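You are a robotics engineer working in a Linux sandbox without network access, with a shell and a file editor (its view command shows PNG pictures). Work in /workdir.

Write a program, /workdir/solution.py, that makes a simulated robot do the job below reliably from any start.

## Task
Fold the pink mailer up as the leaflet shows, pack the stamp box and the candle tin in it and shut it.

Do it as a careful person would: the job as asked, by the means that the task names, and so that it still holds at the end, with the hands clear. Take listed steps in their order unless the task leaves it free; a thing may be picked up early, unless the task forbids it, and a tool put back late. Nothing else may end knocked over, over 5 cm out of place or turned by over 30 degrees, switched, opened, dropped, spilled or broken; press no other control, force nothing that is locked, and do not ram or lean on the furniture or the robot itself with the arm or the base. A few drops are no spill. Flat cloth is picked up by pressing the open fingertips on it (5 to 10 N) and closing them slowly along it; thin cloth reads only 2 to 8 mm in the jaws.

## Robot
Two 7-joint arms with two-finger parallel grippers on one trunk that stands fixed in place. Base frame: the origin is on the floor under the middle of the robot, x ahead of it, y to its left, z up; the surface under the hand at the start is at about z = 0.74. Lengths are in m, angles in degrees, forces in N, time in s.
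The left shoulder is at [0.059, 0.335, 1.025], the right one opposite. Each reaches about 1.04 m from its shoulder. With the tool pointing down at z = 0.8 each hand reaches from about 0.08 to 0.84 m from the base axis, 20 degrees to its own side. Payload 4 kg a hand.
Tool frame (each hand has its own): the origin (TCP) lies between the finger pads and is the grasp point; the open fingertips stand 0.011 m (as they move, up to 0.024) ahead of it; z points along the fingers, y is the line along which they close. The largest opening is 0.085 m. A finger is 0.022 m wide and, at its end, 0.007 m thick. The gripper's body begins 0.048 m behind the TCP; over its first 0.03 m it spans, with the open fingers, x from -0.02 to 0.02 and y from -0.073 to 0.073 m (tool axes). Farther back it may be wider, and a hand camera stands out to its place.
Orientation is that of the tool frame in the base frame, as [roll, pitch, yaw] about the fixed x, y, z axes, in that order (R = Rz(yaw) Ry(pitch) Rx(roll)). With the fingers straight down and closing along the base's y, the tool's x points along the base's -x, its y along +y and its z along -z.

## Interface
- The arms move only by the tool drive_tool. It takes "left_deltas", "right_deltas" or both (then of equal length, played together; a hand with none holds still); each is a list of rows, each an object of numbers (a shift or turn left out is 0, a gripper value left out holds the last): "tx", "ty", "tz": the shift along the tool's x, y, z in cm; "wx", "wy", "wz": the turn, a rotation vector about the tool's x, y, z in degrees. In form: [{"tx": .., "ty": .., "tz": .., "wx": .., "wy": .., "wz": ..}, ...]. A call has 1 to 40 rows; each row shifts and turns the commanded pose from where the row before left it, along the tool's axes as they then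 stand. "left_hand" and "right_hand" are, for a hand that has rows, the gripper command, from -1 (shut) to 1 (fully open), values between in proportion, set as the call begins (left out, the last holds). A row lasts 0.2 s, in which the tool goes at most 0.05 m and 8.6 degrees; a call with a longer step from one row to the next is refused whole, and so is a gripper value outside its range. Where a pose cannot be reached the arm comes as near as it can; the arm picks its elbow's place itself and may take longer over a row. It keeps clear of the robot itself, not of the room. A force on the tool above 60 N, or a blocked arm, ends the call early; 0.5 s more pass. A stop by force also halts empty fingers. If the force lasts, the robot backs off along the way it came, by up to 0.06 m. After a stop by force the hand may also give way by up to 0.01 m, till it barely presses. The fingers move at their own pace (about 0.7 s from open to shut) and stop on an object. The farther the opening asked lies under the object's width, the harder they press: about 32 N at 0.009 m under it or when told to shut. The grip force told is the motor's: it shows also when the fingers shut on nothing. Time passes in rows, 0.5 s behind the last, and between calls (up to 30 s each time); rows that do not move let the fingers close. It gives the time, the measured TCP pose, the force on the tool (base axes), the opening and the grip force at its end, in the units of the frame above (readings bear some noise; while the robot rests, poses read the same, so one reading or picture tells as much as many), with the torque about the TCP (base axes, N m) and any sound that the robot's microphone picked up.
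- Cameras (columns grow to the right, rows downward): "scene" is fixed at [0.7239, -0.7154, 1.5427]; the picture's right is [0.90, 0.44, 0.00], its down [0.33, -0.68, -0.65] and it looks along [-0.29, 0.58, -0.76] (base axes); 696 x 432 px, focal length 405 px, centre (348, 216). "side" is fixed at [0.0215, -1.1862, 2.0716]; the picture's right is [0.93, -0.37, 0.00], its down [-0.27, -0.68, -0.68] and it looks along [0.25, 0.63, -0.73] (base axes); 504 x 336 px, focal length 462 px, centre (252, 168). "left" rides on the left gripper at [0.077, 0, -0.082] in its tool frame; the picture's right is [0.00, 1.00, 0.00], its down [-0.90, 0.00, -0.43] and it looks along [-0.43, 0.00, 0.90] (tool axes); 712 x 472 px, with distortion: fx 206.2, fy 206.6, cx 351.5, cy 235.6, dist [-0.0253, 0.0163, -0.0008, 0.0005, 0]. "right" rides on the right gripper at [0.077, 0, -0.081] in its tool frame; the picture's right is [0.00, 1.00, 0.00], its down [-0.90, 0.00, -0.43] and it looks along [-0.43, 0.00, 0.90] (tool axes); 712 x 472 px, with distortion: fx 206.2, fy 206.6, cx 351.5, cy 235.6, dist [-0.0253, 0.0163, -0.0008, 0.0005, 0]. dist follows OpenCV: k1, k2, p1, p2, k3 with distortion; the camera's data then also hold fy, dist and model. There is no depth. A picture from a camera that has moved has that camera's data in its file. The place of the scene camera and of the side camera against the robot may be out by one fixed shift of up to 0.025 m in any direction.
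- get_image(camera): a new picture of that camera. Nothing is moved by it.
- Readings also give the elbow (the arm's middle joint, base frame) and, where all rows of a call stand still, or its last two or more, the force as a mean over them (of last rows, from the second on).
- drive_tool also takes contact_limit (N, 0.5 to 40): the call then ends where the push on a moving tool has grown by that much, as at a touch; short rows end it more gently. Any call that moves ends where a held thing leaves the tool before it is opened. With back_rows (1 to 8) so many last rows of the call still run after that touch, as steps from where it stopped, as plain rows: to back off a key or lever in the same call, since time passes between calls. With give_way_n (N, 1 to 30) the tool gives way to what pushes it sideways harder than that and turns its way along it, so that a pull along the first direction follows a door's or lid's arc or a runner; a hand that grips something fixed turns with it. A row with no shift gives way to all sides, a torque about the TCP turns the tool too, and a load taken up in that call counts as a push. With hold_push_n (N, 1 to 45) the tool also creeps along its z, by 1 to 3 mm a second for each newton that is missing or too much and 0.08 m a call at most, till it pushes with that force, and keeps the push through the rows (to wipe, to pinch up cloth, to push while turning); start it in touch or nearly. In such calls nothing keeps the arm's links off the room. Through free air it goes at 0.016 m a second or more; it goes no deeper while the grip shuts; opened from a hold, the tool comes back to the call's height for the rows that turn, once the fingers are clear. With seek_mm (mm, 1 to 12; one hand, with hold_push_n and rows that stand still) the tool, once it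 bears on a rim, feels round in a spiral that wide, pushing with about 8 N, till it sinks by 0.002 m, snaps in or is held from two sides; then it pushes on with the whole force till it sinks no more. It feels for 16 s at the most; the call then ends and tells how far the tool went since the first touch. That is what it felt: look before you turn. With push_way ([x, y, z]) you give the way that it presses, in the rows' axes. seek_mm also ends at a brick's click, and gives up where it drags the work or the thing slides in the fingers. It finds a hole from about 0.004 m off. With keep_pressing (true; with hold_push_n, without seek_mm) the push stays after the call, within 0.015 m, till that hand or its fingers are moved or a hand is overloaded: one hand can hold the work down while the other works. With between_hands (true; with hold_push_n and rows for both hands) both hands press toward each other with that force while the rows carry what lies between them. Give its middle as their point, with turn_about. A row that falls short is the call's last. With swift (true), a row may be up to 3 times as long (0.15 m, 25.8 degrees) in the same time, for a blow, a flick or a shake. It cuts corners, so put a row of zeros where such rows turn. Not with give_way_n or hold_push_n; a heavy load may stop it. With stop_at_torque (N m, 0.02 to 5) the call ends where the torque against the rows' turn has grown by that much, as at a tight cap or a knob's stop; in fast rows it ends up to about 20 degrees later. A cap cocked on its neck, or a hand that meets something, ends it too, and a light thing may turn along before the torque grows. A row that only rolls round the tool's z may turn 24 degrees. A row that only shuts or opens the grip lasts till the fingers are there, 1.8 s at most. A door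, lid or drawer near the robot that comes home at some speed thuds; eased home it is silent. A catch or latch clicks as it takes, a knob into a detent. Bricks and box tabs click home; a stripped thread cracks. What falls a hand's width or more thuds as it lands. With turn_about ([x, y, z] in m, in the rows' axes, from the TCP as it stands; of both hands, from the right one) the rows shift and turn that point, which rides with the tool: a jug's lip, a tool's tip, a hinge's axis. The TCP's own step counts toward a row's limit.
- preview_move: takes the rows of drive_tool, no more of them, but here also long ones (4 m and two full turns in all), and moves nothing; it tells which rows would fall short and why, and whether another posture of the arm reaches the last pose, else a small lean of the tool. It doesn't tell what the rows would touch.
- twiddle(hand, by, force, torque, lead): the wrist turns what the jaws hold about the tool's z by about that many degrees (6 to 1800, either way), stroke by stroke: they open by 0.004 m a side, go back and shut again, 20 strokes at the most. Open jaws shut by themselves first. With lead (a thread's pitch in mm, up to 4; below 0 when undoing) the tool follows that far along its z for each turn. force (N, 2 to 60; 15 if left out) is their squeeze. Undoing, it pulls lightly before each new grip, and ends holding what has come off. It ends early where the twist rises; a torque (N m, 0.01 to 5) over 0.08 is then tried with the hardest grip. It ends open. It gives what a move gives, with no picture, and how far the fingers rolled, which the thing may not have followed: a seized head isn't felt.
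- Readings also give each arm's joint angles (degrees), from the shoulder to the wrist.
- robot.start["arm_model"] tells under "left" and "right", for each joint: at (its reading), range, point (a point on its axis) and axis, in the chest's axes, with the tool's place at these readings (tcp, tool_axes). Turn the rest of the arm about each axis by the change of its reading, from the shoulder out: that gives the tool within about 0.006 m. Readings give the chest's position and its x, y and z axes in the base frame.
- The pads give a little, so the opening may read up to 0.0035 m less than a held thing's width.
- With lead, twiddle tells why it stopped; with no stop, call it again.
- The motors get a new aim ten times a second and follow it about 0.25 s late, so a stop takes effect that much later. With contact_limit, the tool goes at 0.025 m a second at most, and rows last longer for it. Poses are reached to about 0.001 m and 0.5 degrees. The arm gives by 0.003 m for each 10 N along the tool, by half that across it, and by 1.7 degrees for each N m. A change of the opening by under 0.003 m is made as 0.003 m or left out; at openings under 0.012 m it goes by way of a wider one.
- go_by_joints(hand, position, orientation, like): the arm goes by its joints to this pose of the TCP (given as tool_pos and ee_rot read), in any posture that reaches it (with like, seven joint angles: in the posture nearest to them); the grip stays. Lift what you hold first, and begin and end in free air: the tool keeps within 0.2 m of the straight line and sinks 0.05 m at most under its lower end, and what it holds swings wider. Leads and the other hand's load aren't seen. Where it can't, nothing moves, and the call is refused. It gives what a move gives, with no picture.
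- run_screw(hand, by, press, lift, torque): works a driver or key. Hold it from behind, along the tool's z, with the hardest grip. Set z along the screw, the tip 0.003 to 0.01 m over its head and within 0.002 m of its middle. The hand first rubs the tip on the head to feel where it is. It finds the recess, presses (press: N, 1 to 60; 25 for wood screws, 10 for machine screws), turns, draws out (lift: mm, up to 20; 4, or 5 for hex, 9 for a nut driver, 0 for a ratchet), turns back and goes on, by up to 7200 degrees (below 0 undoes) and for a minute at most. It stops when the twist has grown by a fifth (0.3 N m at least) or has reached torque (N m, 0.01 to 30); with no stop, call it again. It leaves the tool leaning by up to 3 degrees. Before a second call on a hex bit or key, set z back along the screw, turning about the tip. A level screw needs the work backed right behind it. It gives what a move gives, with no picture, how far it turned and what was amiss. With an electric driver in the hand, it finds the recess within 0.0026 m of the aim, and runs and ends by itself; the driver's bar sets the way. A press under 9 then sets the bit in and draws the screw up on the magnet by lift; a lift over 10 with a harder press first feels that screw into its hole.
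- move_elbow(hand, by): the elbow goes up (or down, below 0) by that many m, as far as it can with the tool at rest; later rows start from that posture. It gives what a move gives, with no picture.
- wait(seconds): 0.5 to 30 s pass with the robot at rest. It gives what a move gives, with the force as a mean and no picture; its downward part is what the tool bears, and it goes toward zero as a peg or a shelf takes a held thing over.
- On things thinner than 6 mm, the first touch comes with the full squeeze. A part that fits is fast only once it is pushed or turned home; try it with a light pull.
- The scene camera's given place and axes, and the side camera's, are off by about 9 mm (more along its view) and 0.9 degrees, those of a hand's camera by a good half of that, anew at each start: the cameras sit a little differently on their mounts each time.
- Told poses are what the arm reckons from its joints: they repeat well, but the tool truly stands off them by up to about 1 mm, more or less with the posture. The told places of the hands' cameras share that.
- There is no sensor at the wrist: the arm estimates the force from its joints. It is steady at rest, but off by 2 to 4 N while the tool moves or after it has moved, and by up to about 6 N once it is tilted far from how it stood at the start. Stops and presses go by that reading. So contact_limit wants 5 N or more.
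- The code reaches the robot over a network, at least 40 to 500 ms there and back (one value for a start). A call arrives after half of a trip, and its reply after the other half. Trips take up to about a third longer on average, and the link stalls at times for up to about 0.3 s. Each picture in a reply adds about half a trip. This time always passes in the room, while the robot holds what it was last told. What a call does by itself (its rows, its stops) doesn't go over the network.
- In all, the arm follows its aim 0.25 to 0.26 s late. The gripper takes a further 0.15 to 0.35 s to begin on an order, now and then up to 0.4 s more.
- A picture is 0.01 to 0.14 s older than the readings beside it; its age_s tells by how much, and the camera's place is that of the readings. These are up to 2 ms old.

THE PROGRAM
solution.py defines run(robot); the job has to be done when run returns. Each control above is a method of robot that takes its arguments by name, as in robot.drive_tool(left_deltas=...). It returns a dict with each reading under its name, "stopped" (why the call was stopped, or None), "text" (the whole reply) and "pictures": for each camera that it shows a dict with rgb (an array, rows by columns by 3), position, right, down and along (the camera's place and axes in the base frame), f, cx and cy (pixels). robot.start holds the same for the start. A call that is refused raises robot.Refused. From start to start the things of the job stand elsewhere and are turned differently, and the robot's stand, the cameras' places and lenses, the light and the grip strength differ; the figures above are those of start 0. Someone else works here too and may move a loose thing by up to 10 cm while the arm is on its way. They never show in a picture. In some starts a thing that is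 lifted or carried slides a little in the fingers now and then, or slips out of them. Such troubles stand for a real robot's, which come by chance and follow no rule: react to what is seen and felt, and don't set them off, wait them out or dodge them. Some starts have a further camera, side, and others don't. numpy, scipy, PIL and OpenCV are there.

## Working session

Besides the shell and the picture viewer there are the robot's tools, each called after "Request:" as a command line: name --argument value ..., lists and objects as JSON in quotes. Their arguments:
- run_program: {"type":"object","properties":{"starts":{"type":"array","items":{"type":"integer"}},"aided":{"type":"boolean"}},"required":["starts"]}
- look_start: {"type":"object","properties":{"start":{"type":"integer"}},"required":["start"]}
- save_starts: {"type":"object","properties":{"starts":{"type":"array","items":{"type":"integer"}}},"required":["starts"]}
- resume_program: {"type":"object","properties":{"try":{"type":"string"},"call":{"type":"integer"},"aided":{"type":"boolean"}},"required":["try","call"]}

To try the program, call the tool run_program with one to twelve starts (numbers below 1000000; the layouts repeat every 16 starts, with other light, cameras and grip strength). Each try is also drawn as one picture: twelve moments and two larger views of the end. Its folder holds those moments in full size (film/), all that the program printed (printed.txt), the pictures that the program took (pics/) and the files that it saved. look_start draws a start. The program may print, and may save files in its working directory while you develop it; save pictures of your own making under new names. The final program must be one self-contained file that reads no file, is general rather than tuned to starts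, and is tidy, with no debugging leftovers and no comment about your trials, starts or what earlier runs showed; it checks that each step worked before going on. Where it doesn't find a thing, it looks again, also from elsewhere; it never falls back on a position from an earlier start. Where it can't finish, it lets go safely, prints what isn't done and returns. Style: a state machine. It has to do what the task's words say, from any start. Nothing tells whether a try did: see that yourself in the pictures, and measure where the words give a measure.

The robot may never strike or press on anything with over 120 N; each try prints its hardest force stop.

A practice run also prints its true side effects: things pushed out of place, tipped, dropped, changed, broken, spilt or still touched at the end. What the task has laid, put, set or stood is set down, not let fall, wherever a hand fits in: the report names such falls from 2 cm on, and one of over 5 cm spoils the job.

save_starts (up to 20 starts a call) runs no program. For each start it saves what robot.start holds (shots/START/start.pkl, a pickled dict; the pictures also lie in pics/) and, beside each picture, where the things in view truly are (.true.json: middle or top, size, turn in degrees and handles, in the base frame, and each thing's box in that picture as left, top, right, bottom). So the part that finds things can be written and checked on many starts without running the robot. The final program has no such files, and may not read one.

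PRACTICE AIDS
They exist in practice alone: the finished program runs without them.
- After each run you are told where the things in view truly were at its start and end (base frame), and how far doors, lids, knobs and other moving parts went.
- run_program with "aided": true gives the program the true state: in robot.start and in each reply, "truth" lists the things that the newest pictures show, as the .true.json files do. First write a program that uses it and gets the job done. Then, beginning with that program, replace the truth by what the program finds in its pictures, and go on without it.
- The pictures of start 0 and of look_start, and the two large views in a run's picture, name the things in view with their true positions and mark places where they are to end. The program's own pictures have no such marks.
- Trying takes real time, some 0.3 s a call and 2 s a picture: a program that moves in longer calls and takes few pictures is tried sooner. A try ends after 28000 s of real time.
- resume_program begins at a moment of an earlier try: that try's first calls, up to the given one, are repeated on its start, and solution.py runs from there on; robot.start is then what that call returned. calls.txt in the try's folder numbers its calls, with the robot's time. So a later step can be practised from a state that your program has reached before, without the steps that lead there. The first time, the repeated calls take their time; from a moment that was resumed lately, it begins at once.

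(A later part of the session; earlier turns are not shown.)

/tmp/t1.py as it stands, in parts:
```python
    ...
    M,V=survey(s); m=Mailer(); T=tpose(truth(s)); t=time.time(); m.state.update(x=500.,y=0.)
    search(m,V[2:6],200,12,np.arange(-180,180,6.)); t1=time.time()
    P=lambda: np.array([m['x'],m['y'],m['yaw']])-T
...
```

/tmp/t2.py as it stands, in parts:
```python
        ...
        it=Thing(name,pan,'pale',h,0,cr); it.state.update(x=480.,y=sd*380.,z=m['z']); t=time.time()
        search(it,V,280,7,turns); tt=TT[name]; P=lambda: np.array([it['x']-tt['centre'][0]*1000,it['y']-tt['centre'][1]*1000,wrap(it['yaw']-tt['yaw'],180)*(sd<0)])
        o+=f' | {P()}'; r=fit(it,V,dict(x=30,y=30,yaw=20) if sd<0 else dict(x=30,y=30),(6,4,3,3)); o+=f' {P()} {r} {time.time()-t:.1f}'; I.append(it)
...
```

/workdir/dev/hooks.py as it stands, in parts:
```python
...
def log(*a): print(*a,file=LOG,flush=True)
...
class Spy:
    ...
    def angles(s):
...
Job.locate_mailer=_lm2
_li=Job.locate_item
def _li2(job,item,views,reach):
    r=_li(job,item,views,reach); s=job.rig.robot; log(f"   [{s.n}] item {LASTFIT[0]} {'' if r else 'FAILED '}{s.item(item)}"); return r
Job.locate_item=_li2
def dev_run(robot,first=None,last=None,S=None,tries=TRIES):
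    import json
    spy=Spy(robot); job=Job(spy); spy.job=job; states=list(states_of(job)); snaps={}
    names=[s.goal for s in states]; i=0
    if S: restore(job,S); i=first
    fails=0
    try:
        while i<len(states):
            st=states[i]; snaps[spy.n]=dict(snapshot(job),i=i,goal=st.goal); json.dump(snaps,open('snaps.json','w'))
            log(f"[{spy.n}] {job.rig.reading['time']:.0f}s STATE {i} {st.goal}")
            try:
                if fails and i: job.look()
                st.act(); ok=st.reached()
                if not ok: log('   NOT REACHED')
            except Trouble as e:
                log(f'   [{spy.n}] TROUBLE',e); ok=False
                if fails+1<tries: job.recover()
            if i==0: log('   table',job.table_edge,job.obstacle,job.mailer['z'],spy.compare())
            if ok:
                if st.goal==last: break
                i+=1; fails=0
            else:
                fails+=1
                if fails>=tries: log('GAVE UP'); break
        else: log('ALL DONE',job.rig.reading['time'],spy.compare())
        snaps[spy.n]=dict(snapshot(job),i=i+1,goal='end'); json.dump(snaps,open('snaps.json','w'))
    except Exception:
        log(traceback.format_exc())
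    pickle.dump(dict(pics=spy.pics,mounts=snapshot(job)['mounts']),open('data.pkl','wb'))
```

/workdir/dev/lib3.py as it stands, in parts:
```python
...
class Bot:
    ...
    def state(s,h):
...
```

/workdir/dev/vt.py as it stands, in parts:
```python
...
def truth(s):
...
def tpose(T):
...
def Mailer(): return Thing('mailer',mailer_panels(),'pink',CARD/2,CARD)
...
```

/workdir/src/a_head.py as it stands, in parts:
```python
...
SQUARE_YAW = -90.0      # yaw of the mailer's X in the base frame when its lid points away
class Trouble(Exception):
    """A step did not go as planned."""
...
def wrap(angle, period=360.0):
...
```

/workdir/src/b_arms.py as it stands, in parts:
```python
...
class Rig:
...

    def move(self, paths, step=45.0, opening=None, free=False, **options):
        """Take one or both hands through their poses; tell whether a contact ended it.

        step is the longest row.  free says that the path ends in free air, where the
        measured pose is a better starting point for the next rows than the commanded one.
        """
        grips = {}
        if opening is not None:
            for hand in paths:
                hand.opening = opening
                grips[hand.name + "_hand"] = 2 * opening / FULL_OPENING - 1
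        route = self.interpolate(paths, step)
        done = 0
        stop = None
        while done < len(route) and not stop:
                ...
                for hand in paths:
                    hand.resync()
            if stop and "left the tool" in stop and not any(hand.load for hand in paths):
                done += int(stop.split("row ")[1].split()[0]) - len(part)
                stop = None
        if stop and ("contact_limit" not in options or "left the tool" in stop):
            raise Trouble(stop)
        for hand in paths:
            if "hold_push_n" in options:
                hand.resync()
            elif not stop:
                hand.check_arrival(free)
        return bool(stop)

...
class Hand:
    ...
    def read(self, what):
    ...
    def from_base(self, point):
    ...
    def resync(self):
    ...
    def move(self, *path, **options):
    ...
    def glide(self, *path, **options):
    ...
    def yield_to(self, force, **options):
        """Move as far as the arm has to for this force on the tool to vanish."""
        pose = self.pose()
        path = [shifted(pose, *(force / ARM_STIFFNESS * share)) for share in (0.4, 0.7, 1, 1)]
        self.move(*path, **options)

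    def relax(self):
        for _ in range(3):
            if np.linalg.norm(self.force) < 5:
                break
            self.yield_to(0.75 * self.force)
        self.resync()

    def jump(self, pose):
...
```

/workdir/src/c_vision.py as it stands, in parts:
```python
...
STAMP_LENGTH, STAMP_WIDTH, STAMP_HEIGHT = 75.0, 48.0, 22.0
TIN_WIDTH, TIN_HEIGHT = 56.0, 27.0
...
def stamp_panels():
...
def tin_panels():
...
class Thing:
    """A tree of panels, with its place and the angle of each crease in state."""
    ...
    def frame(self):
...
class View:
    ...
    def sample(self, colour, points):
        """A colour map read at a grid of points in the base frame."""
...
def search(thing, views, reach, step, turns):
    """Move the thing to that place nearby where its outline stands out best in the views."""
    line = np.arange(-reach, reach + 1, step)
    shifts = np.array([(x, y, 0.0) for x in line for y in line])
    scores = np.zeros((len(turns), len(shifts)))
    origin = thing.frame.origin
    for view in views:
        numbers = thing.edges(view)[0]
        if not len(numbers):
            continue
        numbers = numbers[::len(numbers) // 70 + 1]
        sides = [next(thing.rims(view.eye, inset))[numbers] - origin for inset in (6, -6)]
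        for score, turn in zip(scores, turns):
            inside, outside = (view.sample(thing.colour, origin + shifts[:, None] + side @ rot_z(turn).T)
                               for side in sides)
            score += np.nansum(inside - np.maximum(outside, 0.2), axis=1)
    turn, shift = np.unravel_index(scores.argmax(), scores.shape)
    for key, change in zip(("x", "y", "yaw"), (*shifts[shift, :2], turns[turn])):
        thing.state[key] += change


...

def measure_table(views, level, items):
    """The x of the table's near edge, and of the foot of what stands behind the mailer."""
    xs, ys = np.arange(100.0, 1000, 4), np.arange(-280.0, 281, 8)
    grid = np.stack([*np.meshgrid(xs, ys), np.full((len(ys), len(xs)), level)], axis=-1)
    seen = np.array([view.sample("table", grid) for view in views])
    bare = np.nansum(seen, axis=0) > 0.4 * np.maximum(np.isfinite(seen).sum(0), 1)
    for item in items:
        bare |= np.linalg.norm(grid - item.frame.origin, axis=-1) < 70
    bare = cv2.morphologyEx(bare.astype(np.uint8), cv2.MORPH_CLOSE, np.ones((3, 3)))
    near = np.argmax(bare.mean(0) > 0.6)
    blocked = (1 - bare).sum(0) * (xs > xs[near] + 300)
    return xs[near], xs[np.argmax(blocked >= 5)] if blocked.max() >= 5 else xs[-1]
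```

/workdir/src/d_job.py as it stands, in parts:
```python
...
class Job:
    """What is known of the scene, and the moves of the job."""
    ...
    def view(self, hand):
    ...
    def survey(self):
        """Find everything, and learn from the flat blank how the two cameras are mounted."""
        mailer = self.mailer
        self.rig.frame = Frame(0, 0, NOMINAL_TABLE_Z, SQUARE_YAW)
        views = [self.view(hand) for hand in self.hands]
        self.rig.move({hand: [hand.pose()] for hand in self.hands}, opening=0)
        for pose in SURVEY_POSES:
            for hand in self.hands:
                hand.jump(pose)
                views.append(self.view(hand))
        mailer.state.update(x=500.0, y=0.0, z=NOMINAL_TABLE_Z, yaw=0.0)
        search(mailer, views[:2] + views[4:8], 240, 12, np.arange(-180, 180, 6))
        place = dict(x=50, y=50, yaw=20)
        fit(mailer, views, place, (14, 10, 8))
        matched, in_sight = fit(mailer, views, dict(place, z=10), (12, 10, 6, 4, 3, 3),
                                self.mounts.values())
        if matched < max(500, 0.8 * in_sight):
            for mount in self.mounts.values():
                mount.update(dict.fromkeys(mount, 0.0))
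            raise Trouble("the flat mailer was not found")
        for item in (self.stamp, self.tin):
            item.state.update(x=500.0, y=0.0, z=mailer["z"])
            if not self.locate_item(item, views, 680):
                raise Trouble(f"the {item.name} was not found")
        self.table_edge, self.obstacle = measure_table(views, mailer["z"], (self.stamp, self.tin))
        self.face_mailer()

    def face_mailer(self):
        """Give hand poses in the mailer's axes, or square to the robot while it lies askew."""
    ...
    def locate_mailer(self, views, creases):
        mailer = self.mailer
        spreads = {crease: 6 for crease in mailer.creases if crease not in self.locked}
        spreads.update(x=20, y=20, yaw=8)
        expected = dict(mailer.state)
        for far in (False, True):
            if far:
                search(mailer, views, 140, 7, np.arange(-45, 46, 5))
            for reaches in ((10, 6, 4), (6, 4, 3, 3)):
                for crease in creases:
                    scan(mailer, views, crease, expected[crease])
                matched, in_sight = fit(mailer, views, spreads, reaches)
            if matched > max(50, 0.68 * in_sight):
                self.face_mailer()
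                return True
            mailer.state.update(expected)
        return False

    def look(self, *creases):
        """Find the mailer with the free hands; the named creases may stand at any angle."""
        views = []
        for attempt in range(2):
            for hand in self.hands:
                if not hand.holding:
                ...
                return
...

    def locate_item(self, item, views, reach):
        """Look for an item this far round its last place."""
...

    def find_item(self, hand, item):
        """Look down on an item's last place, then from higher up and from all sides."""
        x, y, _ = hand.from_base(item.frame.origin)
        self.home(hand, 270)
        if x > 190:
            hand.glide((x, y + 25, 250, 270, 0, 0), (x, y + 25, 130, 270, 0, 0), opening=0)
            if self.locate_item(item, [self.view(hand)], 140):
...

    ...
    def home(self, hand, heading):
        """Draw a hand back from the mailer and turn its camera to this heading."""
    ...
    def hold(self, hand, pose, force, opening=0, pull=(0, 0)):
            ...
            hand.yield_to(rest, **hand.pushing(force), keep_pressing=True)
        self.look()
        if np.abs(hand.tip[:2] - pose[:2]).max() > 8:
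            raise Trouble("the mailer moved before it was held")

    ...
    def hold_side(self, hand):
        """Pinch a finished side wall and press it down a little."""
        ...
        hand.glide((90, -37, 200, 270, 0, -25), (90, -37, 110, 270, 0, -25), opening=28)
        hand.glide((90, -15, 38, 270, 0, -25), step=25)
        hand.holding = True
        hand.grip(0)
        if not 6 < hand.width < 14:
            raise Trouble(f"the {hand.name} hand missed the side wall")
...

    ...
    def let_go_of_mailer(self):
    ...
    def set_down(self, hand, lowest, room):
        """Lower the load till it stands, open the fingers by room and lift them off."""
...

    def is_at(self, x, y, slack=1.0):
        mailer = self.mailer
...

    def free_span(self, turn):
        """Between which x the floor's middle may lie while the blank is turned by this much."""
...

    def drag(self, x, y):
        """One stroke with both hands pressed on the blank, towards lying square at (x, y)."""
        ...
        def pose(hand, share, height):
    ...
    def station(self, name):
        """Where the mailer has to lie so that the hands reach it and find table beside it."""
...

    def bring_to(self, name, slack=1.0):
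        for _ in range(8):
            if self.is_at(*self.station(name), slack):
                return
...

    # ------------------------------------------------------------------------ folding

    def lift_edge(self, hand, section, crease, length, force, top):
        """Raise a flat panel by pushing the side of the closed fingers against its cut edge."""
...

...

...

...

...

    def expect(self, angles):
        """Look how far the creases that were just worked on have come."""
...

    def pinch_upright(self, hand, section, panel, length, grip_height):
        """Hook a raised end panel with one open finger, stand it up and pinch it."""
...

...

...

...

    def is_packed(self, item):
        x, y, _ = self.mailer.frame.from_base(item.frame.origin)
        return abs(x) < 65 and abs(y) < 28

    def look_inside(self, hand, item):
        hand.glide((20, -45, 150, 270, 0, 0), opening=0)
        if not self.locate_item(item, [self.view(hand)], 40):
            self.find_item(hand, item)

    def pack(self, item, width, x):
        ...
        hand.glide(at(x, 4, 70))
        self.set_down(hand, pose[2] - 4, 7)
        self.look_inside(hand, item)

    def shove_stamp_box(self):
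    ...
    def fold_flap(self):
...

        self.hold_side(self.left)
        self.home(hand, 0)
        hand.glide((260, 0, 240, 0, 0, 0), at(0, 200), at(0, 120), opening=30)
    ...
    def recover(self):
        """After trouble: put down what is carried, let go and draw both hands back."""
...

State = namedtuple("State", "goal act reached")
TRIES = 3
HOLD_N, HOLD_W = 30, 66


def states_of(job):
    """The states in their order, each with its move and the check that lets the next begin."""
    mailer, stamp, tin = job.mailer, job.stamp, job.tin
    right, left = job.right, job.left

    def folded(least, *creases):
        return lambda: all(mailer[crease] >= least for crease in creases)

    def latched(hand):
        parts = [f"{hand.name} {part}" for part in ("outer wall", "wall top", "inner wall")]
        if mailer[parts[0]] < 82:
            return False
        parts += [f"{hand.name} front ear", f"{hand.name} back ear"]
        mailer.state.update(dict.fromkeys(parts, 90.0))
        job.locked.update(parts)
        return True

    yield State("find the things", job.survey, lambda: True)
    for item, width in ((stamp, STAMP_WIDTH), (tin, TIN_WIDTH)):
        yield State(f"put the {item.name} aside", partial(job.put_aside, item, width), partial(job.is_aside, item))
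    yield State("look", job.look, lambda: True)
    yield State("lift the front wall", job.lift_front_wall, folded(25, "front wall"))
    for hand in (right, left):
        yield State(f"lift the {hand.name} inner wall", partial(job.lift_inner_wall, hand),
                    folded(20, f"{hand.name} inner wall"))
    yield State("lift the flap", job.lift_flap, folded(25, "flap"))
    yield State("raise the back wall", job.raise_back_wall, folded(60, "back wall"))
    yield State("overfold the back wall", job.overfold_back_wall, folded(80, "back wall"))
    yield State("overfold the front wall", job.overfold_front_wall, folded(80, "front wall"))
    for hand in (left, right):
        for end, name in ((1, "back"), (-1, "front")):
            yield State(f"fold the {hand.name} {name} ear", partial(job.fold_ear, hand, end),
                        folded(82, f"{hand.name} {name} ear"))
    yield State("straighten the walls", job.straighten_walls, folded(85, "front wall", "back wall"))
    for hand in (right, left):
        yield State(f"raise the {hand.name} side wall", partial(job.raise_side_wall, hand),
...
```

```bash
cd /workdir; python3 - <<'E'
import re
p='src/c_vision.py'; s=open(p).read()
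s=s.replace("np.nansum(inside - np.maximum(outside, 0.2), axis=1)","np.nansum(inside - np.maximum(outside, 0) - 0.4, axis=1)")
open(p,'w').write(s)
p='src/b_arms.py'; s=open(p).read()
s=s.replace("def move(self, paths, step=45.0, opening=None, free=False, **options):","def move(self, paths, step=45.0, opening=None, free=False, loaded=False, **options):")
s=s.replace("""measured pose is a better starting point for the next rows than the commanded one.
""","""measured pose is a better starting point for the next rows than the commanded one.
        loaded says that the arm is sprung against something, so that it need not arrive.
""")
s=s.replace("""            if "hold_push_n" in options:
""","""            if loaded or "hold_push_n" in options:
""")
s=s.replace("self.move(*path, **options)\n\n    def relax","self.move(*path, loaded=True, **options)\n\n    def relax")
s=s.replace("""            self.yield_to(0.75 * self.force)
        self.resync()
""","""            self.yield_to(0.8 * self.force)
        self.resync()
""")
open(p,'w').write(s)
p='src/d_job.py'; s=open(p).read()
s=re.sub(r'\n        self\.expect\(.*\)(?=\n)','',s)
a=s.index('    def expect('); b=s.index('    def pinch_upright'); s=s[:a]+s[b:]
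s=s.replace('''        spreads = {crease: 6 for crease in mailer.creases if crease not in self.locked}
''','''        spreads = {crease: 6 for crease in mailer.creases
                   if crease not in self.locked and "top" not in crease}
''')
s=s.replace('''                self.face_mailer()
                return True
''','''                mailer.state.update({crease: max(mailer[crease], 0.0)
                                     for crease in mailer.creases if "wall" in crease})
                self.face_mailer()
                return True
''')
s=s.replace('''    def look(self, *creases):
        """Find the mailer with the free hands; the named creases may stand at any angle."""
''','''    def look(self, creases=()):
        """Find the mailer with the free hands; the named creases may stand at any angle."""
''')
s=s.replace('''        self.table_edge, self.obstacle = measure_table(views, mailer["z"], (self.stamp, self.tin))
        self.face_mailer()
''','''        self.table_edge, self.obstacle = measure_table(views, mailer["z"], (self.stamp, self.tin))
        self.face_mailer()
''')
s=s.replace('''        for _ in range(8):
            if self.is_at''','''        for _ in range(8):
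            if self.is_at''')
a=s.index('State = namedtuple'); 
s=s[:a]+'''State = namedtuple("State", "goal act reached")
TRIES = 3
HOLD_N, HOLD_W = 30, 66


def states_of(job):
    """The states in their order, each with its move and the check that lets the next begin."""
    stamp, tin, right, left = job.stamp, job.tin, job.right, job.left

    def folded(least, crease, angle, **more):
        return partial(job.has_folded, {crease: angle, **more}, least)

    yield State("find the things", job.survey, lambda: job.table_edge is not None)
    for item, width in ((stamp, STAMP_WIDTH), (tin, TIN_WIDTH)):
        yield State(f"put the {item.name} aside", partial(job.put_aside, item, width),
                    partial(job.is_aside, item))
    yield State("lay the blank square", partial(job.bring_to, "front"), partial(job.lies_at, "front"))
    yield State("lift the front wall", job.lift_front_wall, folded(25, "front wall", 43))
    for hand in (right, left):
        yield State(f"lift the {hand.name} inner wall", partial(job.lift_inner_wall, hand),
                    folded(20, f"{hand.name} inner wall", 35))
    yield State("lift the flap", job.lift_flap, folded(25, "flap", 45))
    yield State("raise the back wall", job.raise_back_wall, folded(60, "back wall", 73, flap=10))
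    yield State("overfold the back wall", job.overfold_back_wall, folded(80, "back wall", 87))
    yield State("overfold the front wall", job.overfold_front_wall, folded(80, "front wall", 89))
    for hand in (left, right):
        for end, name in ((1, "back"), (-1, "front")):
            yield State(f"fold the {hand.name} {name} ear", partial(job.fold_ear, hand, end),
                        folded(82, f"{hand.name} {name} ear", 91))
    yield State("straighten the walls", job.straighten_walls, job.walls_stand)
    for hand in (right, left):
        yield State(f"raise the {hand.name} side wall", partial(job.raise_side_wall, hand),
                    folded(35, f"{hand.name} outer wall", 46, **{f"{hand.name} inner wall": 27}))
        yield State(f"roll the {hand.name} side wall", partial(job.roll_side_wall, hand),
                    partial(job.has_latched, hand))
    yield State("pack the stamp box", partial(job.pack, stamp, STAMP_WIDTH, 15),
                partial(job.is_packed, stamp))
    yield State("shove the stamp box", job.shove_stamp_box, partial(job.is_packed, stamp, 42))
    yield State("pack the candle tin", partial(job.pack, tin, TIN_WIDTH, -19),
                partial(job.is_packed, tin))
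    yield State("fold the flap", job.fold_flap, folded(50, "flap", 62))
    for hand in (right, left):
        yield State(f"fold the {hand.name} wing", partial(job.fold_wing, hand),
                    folded(85, f"{hand.name} wing", 92))
    yield State("shut the lid", job.shut_lid, folded(84, "lid", 89, flap=91))
'''
s=s.replace('''    def is_packed(self, item):
        x, y, _ = self.mailer.frame.from_base(item.frame.origin)
        return abs(x) < 65 and abs(y) < 28
''','''    def is_packed(self, item, least_x=-65):
        self.look()
        self.look_inside(self.right if item is self.stamp else self.left, item)
        x, y, _ = self.mailer.frame.from_base(item.frame.origin)
        return least_x < x < 65 and abs(y) < 28
''')
s=s.replace('''        self.set_down(hand, pose[2] - 4, 7)
        self.look_inside(hand, item)
''','''        self.set_down(hand, pose[2] - 4, 7)
''')
s=s.replace('''        self.look()
        self.look_inside(hand, self.stamp)
        start =''','''        start =''').replace('''step=25)
        self.look()
        self.look_inside(hand, self.stamp)
''','''step=25)
''')
s=s.replace('''        hand.glide((20, -45, 150, 270, 0, 0), opening=0)
''','''        self.home(hand, 270)
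        hand.glide((40, -45, 210, 270, 0, 0), (20, -45, 150, 270, 0, 0), opening=0)
''')
a=s.index('    def is_at('); b=s.index('    def free_span'); s=s[:a]+s[b:]
a=s.index('    def bring_to('); b=s.index('    # ------------------------------------------------------------------------ folding')
s=s[:a]+'''    def lies_at(self, station, slack=1.0):
        mailer, (x, y) = self.mailer, self.station(station)
        return (abs(mailer["x"] - x) < 8 * slack and abs(mailer["y"] - y) < 20 * slack
                and abs(mailer["yaw"] - SQUARE_YAW) < 2.5 * slack)

    def bring_to(self, station, slack=0.0):
        """Drag the blank to a station unless it lies there within this much slack."""
        if self.lies_at(station, slack):
            return
        self.let_go_of_mailer()
        for _ in range(8):
            self.look()
            if self.lies_at(station):
                return
            self.drag(*self.station(station))
        raise Trouble("the blank does not follow the fingers")

'''+s[b:]
s=s.replace('''    def lift_edge(self''','''    def has_folded(self, angles, least):
        """Look how far these creases have come; the first must stand at least this far."""
        self.mailer.state.update({crease: float(angle) for crease, angle in angles.items()})
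        self.look(angles)
        return self.mailer[next(iter(angles))] >= least

    def walls_stand(self):
        return (self.has_folded({"front wall": 89, "back wall": 88}, 85)
                and self.mailer["back wall"] >= 85)

    def has_latched(self, hand):
        """A side wall springs outward again unless its tab sits in the slot."""
        outer, top, inner, *ears = (f"{hand.name} {part}" for part in (
            "outer wall", "wall top", "inner wall", "front ear", "back ear"))
        self.mailer.state[top] = 90.0
        if not self.has_folded({outer: 90, inner: 90}, 82):
            self.mailer.state[top] = 0.0
            return False
        self.locked.update((outer, top, inner, *ears))
        self.mailer.state.update(dict.fromkeys(self.locked, 90.0))
        return True

    def lift_edge(self''')
s=s.replace('''        self.hold_side(self.left)
        self.home(hand, 0)''','''        self.hold_side(self.left)
        self.home(hand, 0)''')
open(p,'w').write(s)
p='dev/hooks.py'; s=open(p).read()
a=s.index("            try:\n                if fails and i"); b=s.index("            if i==0: log")
s=s[:a]+'''            try:
                try: st.act()
                except Trouble as e:
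                    log(f'   [{spy.n}] TROUBLE',e)
                    if tries==1: break
                    job.recover()
                ok=st.reached()
                if not ok: log('   NOT REACHED')
            except Trouble as e:
                log(f'   [{spy.n}] TROUBLE2',e); ok=False
'''+s[b:]
open(p,'w').write(s)
E
sed -i 's/search(it,V,280,7,turns)/it.state.update(x=500.,y=0.); search(it,V,680,8,turns)/' /tmp/t2.py; python3 /tmp/t2.py 2>&1 | grep -v -i warn | cut -c1-150; sed -i '/^A=np/,$d; /acc+=/d; s/search(m,V\[2:6\],200,12/search(m,V[2:6],240,12/' /tmp/t1.py; python3 /tmp/t1.py | cut -c1-150; dev/mk "last=straighten the walls"
```

```text
  S=np.array([v.sample('table',G) for v in V]); im=np.nan_to_num(np.nanmean(S,0))*255; im=np.dstack([im]*3).astype(np.uint8)
0 [-0.9 -0.6  0.1] z739.7 (2383, 2438) | [-6. 20. -8.] [-0.3 -0.5 -0.5] (231, 258) 25.9 | [-2. -3.  0.] [-0.6 -1.6  0. ] (230, 245) 1.4 (np.float64(35
1 [-0.5 -0.   0. ] z739.2 (2181, 2221) | [-4. -2.  5.] [-1.1  0.5  0.2] (119, 141) 23.3 | [-4. -3.  0.] [-0.4 -0.1  0. ] (226, 252) 1.3 (np.float64(25
2 [ 0.8  0.6 -0. ] z740.1 (2197, 2264) | [-2.  2.  4.] [0.9 1.  0.3] (216, 258) 21.6 | [-3.  1.  0.] [ 1.2 -0.   0. ] (231, 245) 1.3 (np.float64(252.0
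3 [0.5 0.5 0.2] z738.7 (2333, 2378) | [-251.  951.   35.] [-232.   951.4   47.5] (17, 32) 20.8 | [-1.  4.  0.] [-0.6 -0.1  0. ] (284, 298) 1.3 (np.flo
4 [-1.1  0.2 -0.1] z739.9 (2295, 2344) | [-10.   4.  -6.] [-2.7  1.3 -0.2] (191, 209) 23.7 | [ 0.  1. -0.] [ 0.3 -0.1 -0. ] (212, 247) 1.5 (np.float64
5 [ 0.1 -0.6  0. ] z739.1 (2396, 2444) | [-5.  0.  2.] [-0.5 -0.9 -0.3] (267, 335) 24.1 | [ 2.  1. -0.] [-0.3 -1.7 -0. ] (265, 265) 1.7 (np.float64(30
6 [-0.2 -0.2 -0. ] z738.6 (2298, 2347) | [ 1. -4.  0.] [-0.   0.2  0.2] (233, 276) 26.4 | [-1. -4. -0.] [-0.9 -0.5 -0. ] (293, 298) 1.5 (np.float64(30
7 [ 0.2 -0.2 -0.2] z739.5 (2408, 2466) | [-489.  512.   67.] [-489.  512.   67.] (0, 6) 24.5 | [-2. -2. -0.] [ 1.4 -0.6 -0. ] (215, 225) 1.3 (np.float
0 search [-4.6  5.4  0.3] fit [2.  2.8 0.4] (694, 1893) cal [-0.9 -0.6  0.1] z739.4 (1871, 1911) 1.8 0.9
1 search [-6.6  5.3  0.1] fit [-1.3  2.8 -1. ] (993, 1804) cal [-0.6  0.   0. ] z739.2 (1756, 1789) 2.0 0.9
2 search [ 0.1 11.8 -1.5] fit [-2.5 14.2 -0.1] (725, 1760) cal [0.9 0.5 0. ] z739.8 (1695, 1753) 2.0 0.9
3 search [ 2.7  1.9 -2.2] fit [-0.7  1.8  0.1] (727, 1939) cal [0.5 0.4 0.2] z738.6 (1868, 1908) 1.8 0.9
4 search [-3.  -8.   2.2] fit [-0.3 -0.8 -0. ] (817, 1862) cal [-1.1  0.2 -0.1] z739.8 (1804, 1844) 1.9 0.9
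5 search [3.8 3.  2.7] fit [0.3 0.4 0.1] (1027, 1906) cal [ 0.1 -0.6  0. ] z738.8 (1849, 1885) 1.9 0.9
6 search [ 4.1 -3.8 -1.5] fit [ 1.3 -1.6 -0.5] (903, 1822) cal [-0.3 -0.2  0. ] z738.6 (1775, 1815) 1.8 0.8
7 search [ 7.2 -4.4  1.6] fit [0.7 0.2 0.2] (975, 1953) cal [ 0.1 -0.2 -0.2] z739.9 (1928, 1967) 1.7 0.8
```

```bash
cd /workdir; python3 - <<'E'
p='src/c_vision.py'; s=open(p).read()
s=s.replace("np.nansum(inside - np.maximum(outside, 0) - 0.4, axis=1)","np.nansum(inside - np.maximum(outside, 0.2), axis=1)")
s=s.replace('''def measure_table(''','''def mean_map(views, colour, grid):
    seen = np.array([view.sample(colour, grid) for view in views])
    return np.nansum(seen, axis=0) / np.maximum(np.isfinite(seen).sum(0), 1)


def pale_spots(item, views, reach):
    """The places round an item's last one at which something small and pale shows best."""
    line = np.arange(-reach - 60.0, reach + 61, 5)
    grid = item.frame.origin + np.dstack([*np.meshgrid(line, line), np.full((len(line),) * 2, item.level)])
    pale = mean_map(views, "pale", grid)
    spot = cv2.GaussianBlur(pale, None, 3) - 1.5 * cv2.GaussianBlur(pale, None, 10)
    peaks = (spot == cv2.dilate(spot, np.ones((9, 9)))) & (spot > 0.1)
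    return grid[peaks][np.argsort(-spot[peaks])[:6], :2]


def locate_item(item, views, reach):
    """Look for the stamp box or the tin this far round its last place."""
    last = dict(item.state)
    is_round = not item.creases
    turns = [0] if is_round else np.arange(-90, 90, 15)
    spreads = dict(x=20, y=20) if is_round else dict(x=20, y=20, yaw=15)
    best, best_score = last, 0
    for x, y in pale_spots(item, views, reach):
        item.state.update(x=x, y=y)
        search(item, views, 16, 4, turns)
        matched, in_sight = fit(item, views, spreads, (6, 4, 3, 3))
        score = matched - 0.6 * max(in_sight, 20)
        if score > best_score:
            best, best_score = dict(item.state), score
    item.state.update(best)
    return best is not last


def measure_table(''')
s=s.replace('''    seen = np.array([view.sample("table", grid) for view in views])
    bare = np.nansum(seen, axis=0) > 0.4 * np.maximum(np.isfinite(seen).sum(0), 1)
''','''    bare = mean_map(views, "table", grid) > 0.4
''')
open(p,'w').write(s)
p='src/d_job.py'; s=open(p).read()
a=s.index('    def locate_item'); b=s.index('    def find_item'); s=s[:a]+s[b:]
s=s.replace('self.locate_item(','locate_item(')
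open(p,'w').write(s)
p='dev/hooks.py'; s=open(p).read()
s=s.replace('''_li=Job.locate_item
def _li2(job,item,views,reach):
    r=_li(job,item,views,reach); s=job.rig.robot;''','''_li=locate_item; SPY=[]
def locate_item(item,views,reach):
    r=_li(item,views,reach); s=SPY[0];''').replace('Job.locate_item=_li2\n','').replace('spy=Spy(robot);','spy=Spy(robot); SPY[:]=[spy];').replace("item {LASTFIT[0]} ","item ")
open(p,'w').write(s)
E
cat > /tmp/t2.py <<'E'
exec(open('/workdir/dev/vt.py').read())
_f=fit
def fit(*a):
    r=_f(*a); R.append(r); return r
for s in range(8):
    R=[]
    M,V=survey(s,True); m=Mailer(); TT=truth(s); T=tpose(TT); m.state.update(x=T[0]+5,y=T[1],yaw=T[2])
    r=fit(m,V,dict(x=50,y=50,yaw=20,z=10),(12,10,6,4,3,3),M.values()); o=f'{s}'
    for name,pan,h,sd,cr in (('stamp box',stamp_panels(),22,-1,-90.),('candle tin',tin_panels(),27,1,0)):
        it=Thing(name,pan,'pale',h,0,cr); it.state.update(x=500.,y=0.,z=m['z']); t=time.time(); R=[]
        ok=locate_item(it,V,680); tt=TT[name]; P=lambda: np.array([it['x']-tt['centre'][0]*1000,it['y']-tt['centre'][1]*1000,wrap(it['yaw']-tt['yaw'],180)*(sd<0)])
        o+=f' | {ok} {P()} {R} {time.time()-t:.1f}'
    print(o)
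E
python3 /tmp/t2.py 2>&1 | cut -c1-250; dev/mk "last=straighten the walls"
```

```text
0 | True [-0.3 -0.5 -0.5] [(231, 258), (12, 29), (76, 346), (136, 339), (192, 439), (19, 40)] 1.0 | True [-0.6 -1.6  0. ] [(70, 171), (9, 21), (230, 245), (76, 224), (9, 24), (121, 296)] 0.3
1 | True [-1.1  0.5  0.2] [(119, 141), (66, 357), (145, 381), (28, 47), (18, 33), (174, 424)] 1.0 | True [-0.4 -0.1  0. ] [(53, 106), (226, 252), (86, 259), (18, 58), (88, 288), (15, 66)] 0.3
2 | True [0.9 1.  0.3] [(216, 258), (75, 370), (17, 38), (13, 23), (25, 36), (8, 25)] 1.0 | True [ 1.2 -0.   0. ] [(63, 176), (231, 245), (14, 32), (19, 43), (8, 30), (8, 32)] 0.3
3 | True [1.5 1.2 0.4] [(345, 371), (114, 481), (10, 28), (22, 38), (7, 9), (141, 378)] 1.0 | True [-0.6 -0.1  0. ] [(119, 271), (284, 298), (9, 19), (10, 15), (13, 52), (79, 252)] 0.3
4 | True [-2.7  1.3 -0.2] [(191, 209), (57, 352), (25, 45), (0, 1), (15, 26), (140, 379)] 1.0 | True [ 0.3 -0.1 -0. ] [(69, 173), (19, 44), (212, 247), (0, 0), (9, 22), (88, 249)] 0.3
5 | True [-0.5 -0.9 -0.3] [(267, 335), (112, 456), (21, 25), (142, 401), (10, 13), (18, 36)] 1.0 | True [-0.3 -1.7 -0. ] [(84, 231), (265, 265), (10, 20), (9, 12), (10, 14), (9, 22)] 0.3
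6 | True [-0.   0.2  0.2] [(234, 277), (13, 24), (93, 417), (15, 23), (140, 374), (22, 60)] 1.0 | True [-0.9 -0.5 -0. ] [(293, 298), (108, 261), (8, 26), (13, 23), (88, 243), (103, 234)] 0.3
7 | True [-1.5  0.2  0.1] [(3, 19), (351, 416), (82, 339), (142, 382), (179, 427), (21, 34)] 1.0 | True [ 1.4 -0.6 -0. ] [(119, 266), (3, 16), (215, 225), (78, 239), (11, 49), (9, 29)] 0.3
```

```bash
cd /workdir; sed -i 's/score = matched - 0.6 \* max(in_sight, 20)/score = matched - 0.6 * in_sight - 6/' src/c_vision.py; dev/mk "last=straighten the walls"
```

```text
(no output)
```

Request:
run_program --starts '[0,1,4]' --aided true

```text
start 0: the program ran to its end; ended at 512 s after 287 calls; force stops 0; side effects: none; picture: runs/038_start0/film.png
truly, at the start (base frame, m): pink mailer middle [0.541, -0.041, 0.741], turned -126.0 degrees; stamp box middle [0.538, -0.492, 0.751], turned 23.0 degrees; pink mailer inside top [0.544, -0.044, 0.743], turned -126.0 degrees; candle tin middle [0.422, 0.251, 0.753], turned 154.0 degrees; pink mailer left front ear middle [0.541, 0.098, 0.741], turned to -0.0 degrees (shut 90.0, open 0.0); pink mailer right lid wing middle [0.611, -0.223, 0.741], turned to 0.0 degrees (shut 90.0, open 0.0); pink mailer right back ear middle [0.54, -0.18, 0.741], turned to 0.0 degrees (shut 90.0, open 0.0); pink mailer right inner wall middle [0.426, -0.198, 0.741], turned to -0.0 degrees (shut 90.0, open 0.0); pink mailer right wall top middle [0.446, -0.17, 0.741], turned to -0.0 degrees (shut 90.0, open 0.0); pink mailer left wall top middle [0.635, 0.088, 0.741], turned to -0.0 degrees (shut 90.0, open 0.0); pink mailer left inner wall middle [0.655, 0.115, 0.741], turned to -0.0 degrees (shut 90.0, open 0.0); pink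 mailer left outer wall middle [0.614, 0.06, 0.741], turned to -0.0 degrees (shut 90.0, open 0.0); pink mailer right outer wall middle [0.467, -0.142, 0.741], turned to -0.0 degrees (shut 90.0, open 0.0); pink mailer front wall middle [0.474, 0.007, 0.741], turned to 0.0 degrees (shut 90.0, open 0.0); pink mailer lid middle [0.673, -0.138, 0.741], turned to -0.0 degrees (shut 90.0, open 0.0); pink mailer left back ear middle [0.673, 0.001, 0.741], turned to 0.0 degrees (shut 90.0, open 0.0)
truly, at the end (base frame, m): pink mailer middle [0.399, -0.033, 0.742], turned -90.0 degrees; stamp box middle [0.538, -0.492, 0.751], turned 23.0 degrees; pink mailer inside top [0.403, -0.033, 0.743], turned -90.0 degrees; candle tin middle [0.444, 0.421, 0.753], turned 154.0 degrees; pink mailer right inner wall middle [0.399, -0.221, 0.76], turned to 34.8 degrees (shut 90.0, open 0.0); pink mailer left inner wall middle [0.4, 0.154, 0.76], turned to 35.2 degrees (shut 90.0, open 0.0); pink mailer left front ear middle [0.329, 0.079, 0.764], turned to 0.0 degrees (shut 90.0, open 0.0); pink mailer right front ear middle [0.328, -0.146, 0.764], turned to 0.0 degrees (shut 90.0, open 0.0); pink mailer right wall top middle [0.399, -0.193, 0.742], turned to 0.9 degrees (shut 90.0, open 0.0); pink mailer left wall top middle [0.4, 0.126, 0.742], turned to 0.9 degrees (shut 90.0, open 0.0); pink mailer left outer wall middle [0.4, 0.092, 0.742], turned to 0.0 degrees (shut 90.0, open 0.0); pink mailer right outer wall middle [0.399, -0.158, 0.742], turned to 0.0 degrees (shut 90.0, open 0.0); pink mailer left back ear middle [0.481, 0.079, 0.742], turned to 0.1 degrees (shut 90.0, open 0.0); pink mailer right back ear middle [0.481, -0.146, 0.742], turned to 0.1 degrees (shut 90.0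, open 0.0); pink mailer front wall middle [0.328, -0.033, 0.765], turned to 49.8 degrees (shut 90.0, open 0.0); pink mailer back wall middle [0.483, -0.034, 0.742], turned to -0.0 degrees (shut 90.0, open 0.0)
truly, parts that move: pink mailer left front ear turns from 90 (shut) to 0 (open) degrees: -0 at the start, -0 to -0 on the way, 0 at the end; pink mailer right lid wing turns from 90 (shut) to 0 (open) degrees: 0 at the start, 0 to 0.1 on the way, 0.1 at the end; pink mailer right back ear turns from 90 (shut) to 0 (open) degrees: 0 at the start, 0 to 0.1 on the way, 0.1 at the end; pink mailer right inner wall turns from 90 (shut) to 0 (open) degrees: -0 at the start, -0.1 to 75.1 on the way, 34.8 at the end; pink mailer right wall top turns from 90 (shut) to 0 (open) degrees: -0 at the start, -0 to 12.6 on the way, 0.9 at the end; pink mailer left wall top turns from 90 (shut) to 0 (open) degrees: -0 at the start, -0 to 12 on the way, 0.9 at the end; pink mailer left inner wall turns from 90 (shut) to 0 (open) degrees: -0 at the start, -0 to 76.5 on the way, 35.2 at the end; pink mailer left outer wall turns from 90 (shut) to 0 (open) degrees: -0 at the start, -0 to -0 on the way, 0 at the end

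start 1: the program ran to its end; ended at 933 s after 443 calls; force stops 0; side effects: order box left roll is still touched; picture: runs/038_start1/film.png
truly, at the start (base frame, m): pink mailer middle [0.435, -0.005, 0.741], turned -168.0 degrees; stamp box middle [0.44, -0.518, 0.751], turned 160.0 degrees; pink mailer inside top [0.436, -0.009, 0.743], turned -168.0 degrees; candle tin middle [0.352, 0.171, 0.753], turned -23.0 degrees; pink mailer tuck flap middle [0.485, -0.242, 0.741], turned to -0.0 degrees (shut 90.0, open 0.0); pink mailer left front ear middle [0.528, 0.098, 0.741], turned to -0.0 degrees (shut 90.0, open 0.0); pink mailer front wall middle [0.418, 0.076, 0.741], turned to 0.0 degrees (shut 90.0, open 0.0); pink mailer lid middle [0.469, -0.166, 0.741], turned to -0.0 degrees (shut 90.0, open 0.0); pink mailer left outer wall middle [0.557, 0.021, 0.741], turned to -0.0 degrees (shut 90.0, open 0.0); pink mailer left wall top middle [0.591, 0.028, 0.741], turned to -0.0 degrees (shut 90.0, open 0.0); pink mailer right lid wing middle [0.366, -0.188, 0.741], turned to 0.0 degrees (shut 90.0, open 0.0); pink mailer left inner wall middle [0.624, 0.035, 0.741], turned to -0.0 degrees (shut 90.0, open 0.0); pink mailer left lid wing middle [0.571, -0.144, 0.741], turned to 0.0 degrees (shut 90.0, open 0.0); pink mailer left back ear middle [0.562, -0.062, 0.741], turned to 0.0 degrees (shut 90.0, open 0.0); pink mailer right front ear middle [0.308, 0.051, 0.741], turned to -0.0 degrees (shut 90.0, open 0.0); pink mailer back wall middle [0.452, -0.087, 0.741], turned to -0.0 degrees (shut 90.0, open 0.0)
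truly, at the end (base frame, m): pink mailer middle [0.492, 0.001, 0.742], turned -89.0 degrees; stamp box middle [0.44, -0.518, 0.751], turned 160.0 degrees; pink mailer inside top [0.496, 0.001, 0.743], turned -89.0 degrees; candle tin middle [0.352, 0.42, 0.753], turned -22.0 degrees; pink mailer left wall top middle [0.49, 0.161, 0.741], turned to -0.0 degrees (shut 90.0, open 0.0); pink mailer left inner wall middle [0.49, 0.19, 0.759], turned to 33.8 degrees (shut 90.0, open 0.0); pink mailer left outer wall middle [0.49, 0.126, 0.741], turned to -0.0 degrees (shut 90.0, open 0.0); pink mailer left front ear middle [0.461, 0.09, 0.772], turned to 92.6 degrees (shut 90.0, open 0.0); pink mailer left back ear middle [0.52, 0.091, 0.772], turned to 92.0 degrees (shut 90.0, open 0.0); pink mailer left lid wing middle [0.542, 0.107, 0.854], turned to 0.2 degrees (shut 90.0, open 0.0); pink mailer front wall middle [0.439, 0.001, 0.773], turned to 88.5 degrees (shut 90.0, open 0.0); pink mailer back wall middle [0.543, 0.002, 0.773], turned to 89.3 degrees (shut 90.0, open 0.0); pink mailer right lid wing middle [0.544, -0.103, 0.854], turned to 0.1 degrees (shut 90.0, open 0.0); pink mailer lid middle [0.543, 0.002, 0.854], turned to 1.5 degrees (shut 90.0, open 0.0); pink mailer tuck flap middle [0.541, 0.002, 0.932], turned to 1.6 degrees (shut 90.0, open 0.0); pink mailer right inner wall middle [0.493, -0.187, 0.759], turned to 34.4 degrees (shut 90.0, open 0.0)
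truly, parts that move: pink mailer tuck flap turns from 90 (shut) to 0 (open) degrees: -0 at the start, -49.2 to 94.2 on the way, 1.6 at the end; pink mailer left front ear turns from 90 (shut) to 0 (open) degrees: -0 at the start, -30.8 to 157 on the way, 92.6 at the end; pink mailer front wall turns from 90 (shut) to 0 (open) degrees: 0 at the start, 0 to 149.3 on the way, 88.5 at the end; pink mailer lid turns from 90 (shut) to 0 (open) degrees: -0 at the start, -0 to 5.5 on the way, 1.5 at the end; pink mailer left outer wall turns from 90 (shut) to 0 (open) degrees: -0 at the start, -0 to -0 on the way, -0 at the end; pink mailer left wall top turns from 90 (shut) to 0 (open) degrees: -0 at the start, -0.1 to 12.4 on the way, -0 at the end; pink mailer right lid wing turns from 90 (shut) to 0 (open) degrees: 0 at the start, 0 to 0.1 on the way, 0.1 at the end; pink mailer left inner wall turns from 90 (shut) to 0 (open) degrees: -0 at the start, -0 to 73.9 on the way, 33.8 at the end

start 4: the program ran to its end; ended at 906 s after 422 calls; force stops 0; side effects: order box left roll is still touched; picture: runs/038_start4/film.png
truly, at the start (base frame, m): pink mailer middle [0.443, -0.052, 0.741], turned -134.0 degrees; stamp box middle [0.534, -0.404, 0.751], turned -114.0 degrees; pink mailer inside top [0.446, -0.055, 0.743], turned -134.0 degrees; candle tin middle [0.364, 0.223, 0.753], turned -179.0 degrees; pink mailer left front ear middle [0.463, 0.085, 0.741], turned to -0.0 degrees (shut 90.0, open 0.0); pink mailer left inner wall middle [0.578, 0.087, 0.741], turned to -0.0 degrees (shut 90.0, open 0.0); pink mailer left wall top middle [0.555, 0.062, 0.741], turned to -0.0 degrees (shut 90.0, open 0.0); pink mailer left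 outer wall middle [0.53, 0.037, 0.741], turned to -0.0 degrees (shut 90.0, open 0.0); pink mailer right lid wing middle [0.488, -0.242, 0.741], turned to 0.0 degrees (shut 90.0, open 0.0); pink mailer left back ear middle [0.58, -0.028, 0.741], turned to 0.0 degrees (shut 90.0, open 0.0); pink mailer front wall middle [0.384, 0.006, 0.741], turned to 0.0 degrees (shut 90.0, open 0.0); pink mailer right back ear middle [0.423, -0.19, 0.741], turned to 0.0 degrees (shut 90.0, open 0.0); pink mailer right inner wall middle [0.308, -0.191, 0.741], turned to -0.0 degrees (shut 90.0, open 0.0); pink mailer right wall top middle [0.332, -0.167, 0.741], turned to -0.0 degrees (shut 90.0, open 0.0); pink mailer right outer wall middle [0.356, -0.142, 0.741], turned to -0.0 degrees (shut 90.0, open 0.0); pink mailer lid middle [0.561, -0.167, 0.741], turned to -0.0 degrees (shut 90.0, open 0.0)
truly, at the end (base frame, m): pink mailer middle [0.484, -0.003, 0.742], turned -90.0 degrees; stamp box middle [0.534, -0.404, 0.751], turned -114.0 degrees; pink mailer inside top [0.488, -0.003, 0.743], turned -90.0 degrees; candle tin middle [0.363, 0.42, 0.753], turned -179.0 degrees; pink mailer left wall top middle [0.485, 0.157, 0.741], turned to -0.5 degrees (shut 90.0, open 0.0); pink mailer left inner wall middle [0.485, 0.186, 0.758], turned to 33.4 degrees (shut 90.0, open 0.0); pink mailer left outer wall middle [0.485, 0.122, 0.741], turned to -0.0 degrees (shut 90.0, open 0.0); pink mailer left front ear middle [0.455, 0.086, 0.772], turned to 92.5 degrees (shut 90.0, open 0.0); pink mailer left back ear middle [0.514, 0.086, 0.772], turned to 92.0 degrees (shut 90.0, open 0.0); pink mailer left lid wing middle [0.537, 0.102, 0.854], turned to 0.2 degrees (shut 90.0, open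 0.0); pink mailer front wall middle [0.431, -0.002, 0.773], turned to 88.6 degrees (shut 90.0, open 0.0); pink mailer back wall middle [0.536, -0.003, 0.773], turned to 88.6 degrees (shut 90.0, open 0.0); pink mailer right lid wing middle [0.536, -0.108, 0.854], turned to 0.1 degrees (shut 90.0, open 0.0); pink mailer lid middle [0.536, -0.003, 0.854], turned to 1.5 degrees (shut 90.0, open 0.0); pink mailer tuck flap middle [0.536, -0.003, 0.932], turned to 1.1 degrees (shut 90.0, open 0.0); pink mailer right inner wall middle [0.482, -0.191, 0.758], turned to 33.5 degrees (shut 90.0, open 0.0)
truly, parts that move: pink mailer left front ear turns from 90 (shut) to 0 (open) degrees: -0 at the start, -31.3 to 156.5 on the way, 92.5 at the end; pink mailer left inner wall turns from 90 (shut) to 0 (open) degrees: -0 at the start, -0 to 72.8 on the way, 33.4 at the end; pink mailer left wall top turns from 90 (shut) to 0 (open) degrees: -0 at the start, -0.5 to 12.8 on the way, -0.5 at the end; pink mailer left outer wall turns from 90 (shut) to 0 (open) degrees: -0 at the start, -0 to 0.1 on the way, -0 at the end; pink mailer right lid wing turns from 90 (shut) to 0 (open) degrees: 0 at the start, 0 to 0.1 on the way, 0.1 at the end; pink mailer left back ear turns from 90 (shut) to 0 (open) degrees: 0 at the start, -31.2 to 155 on the way, 92 at the end; pink mailer front wall turns from 90 (shut) to 0 (open) degrees: 0 at the start, 0 to 149.5 on the way, 88.6 at the end; pink mailer right back ear turns from 90 (shut) to 0 (open) degrees: 0 at the start, -31.2 to 154.1 on the way, 91.5 at the end
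```

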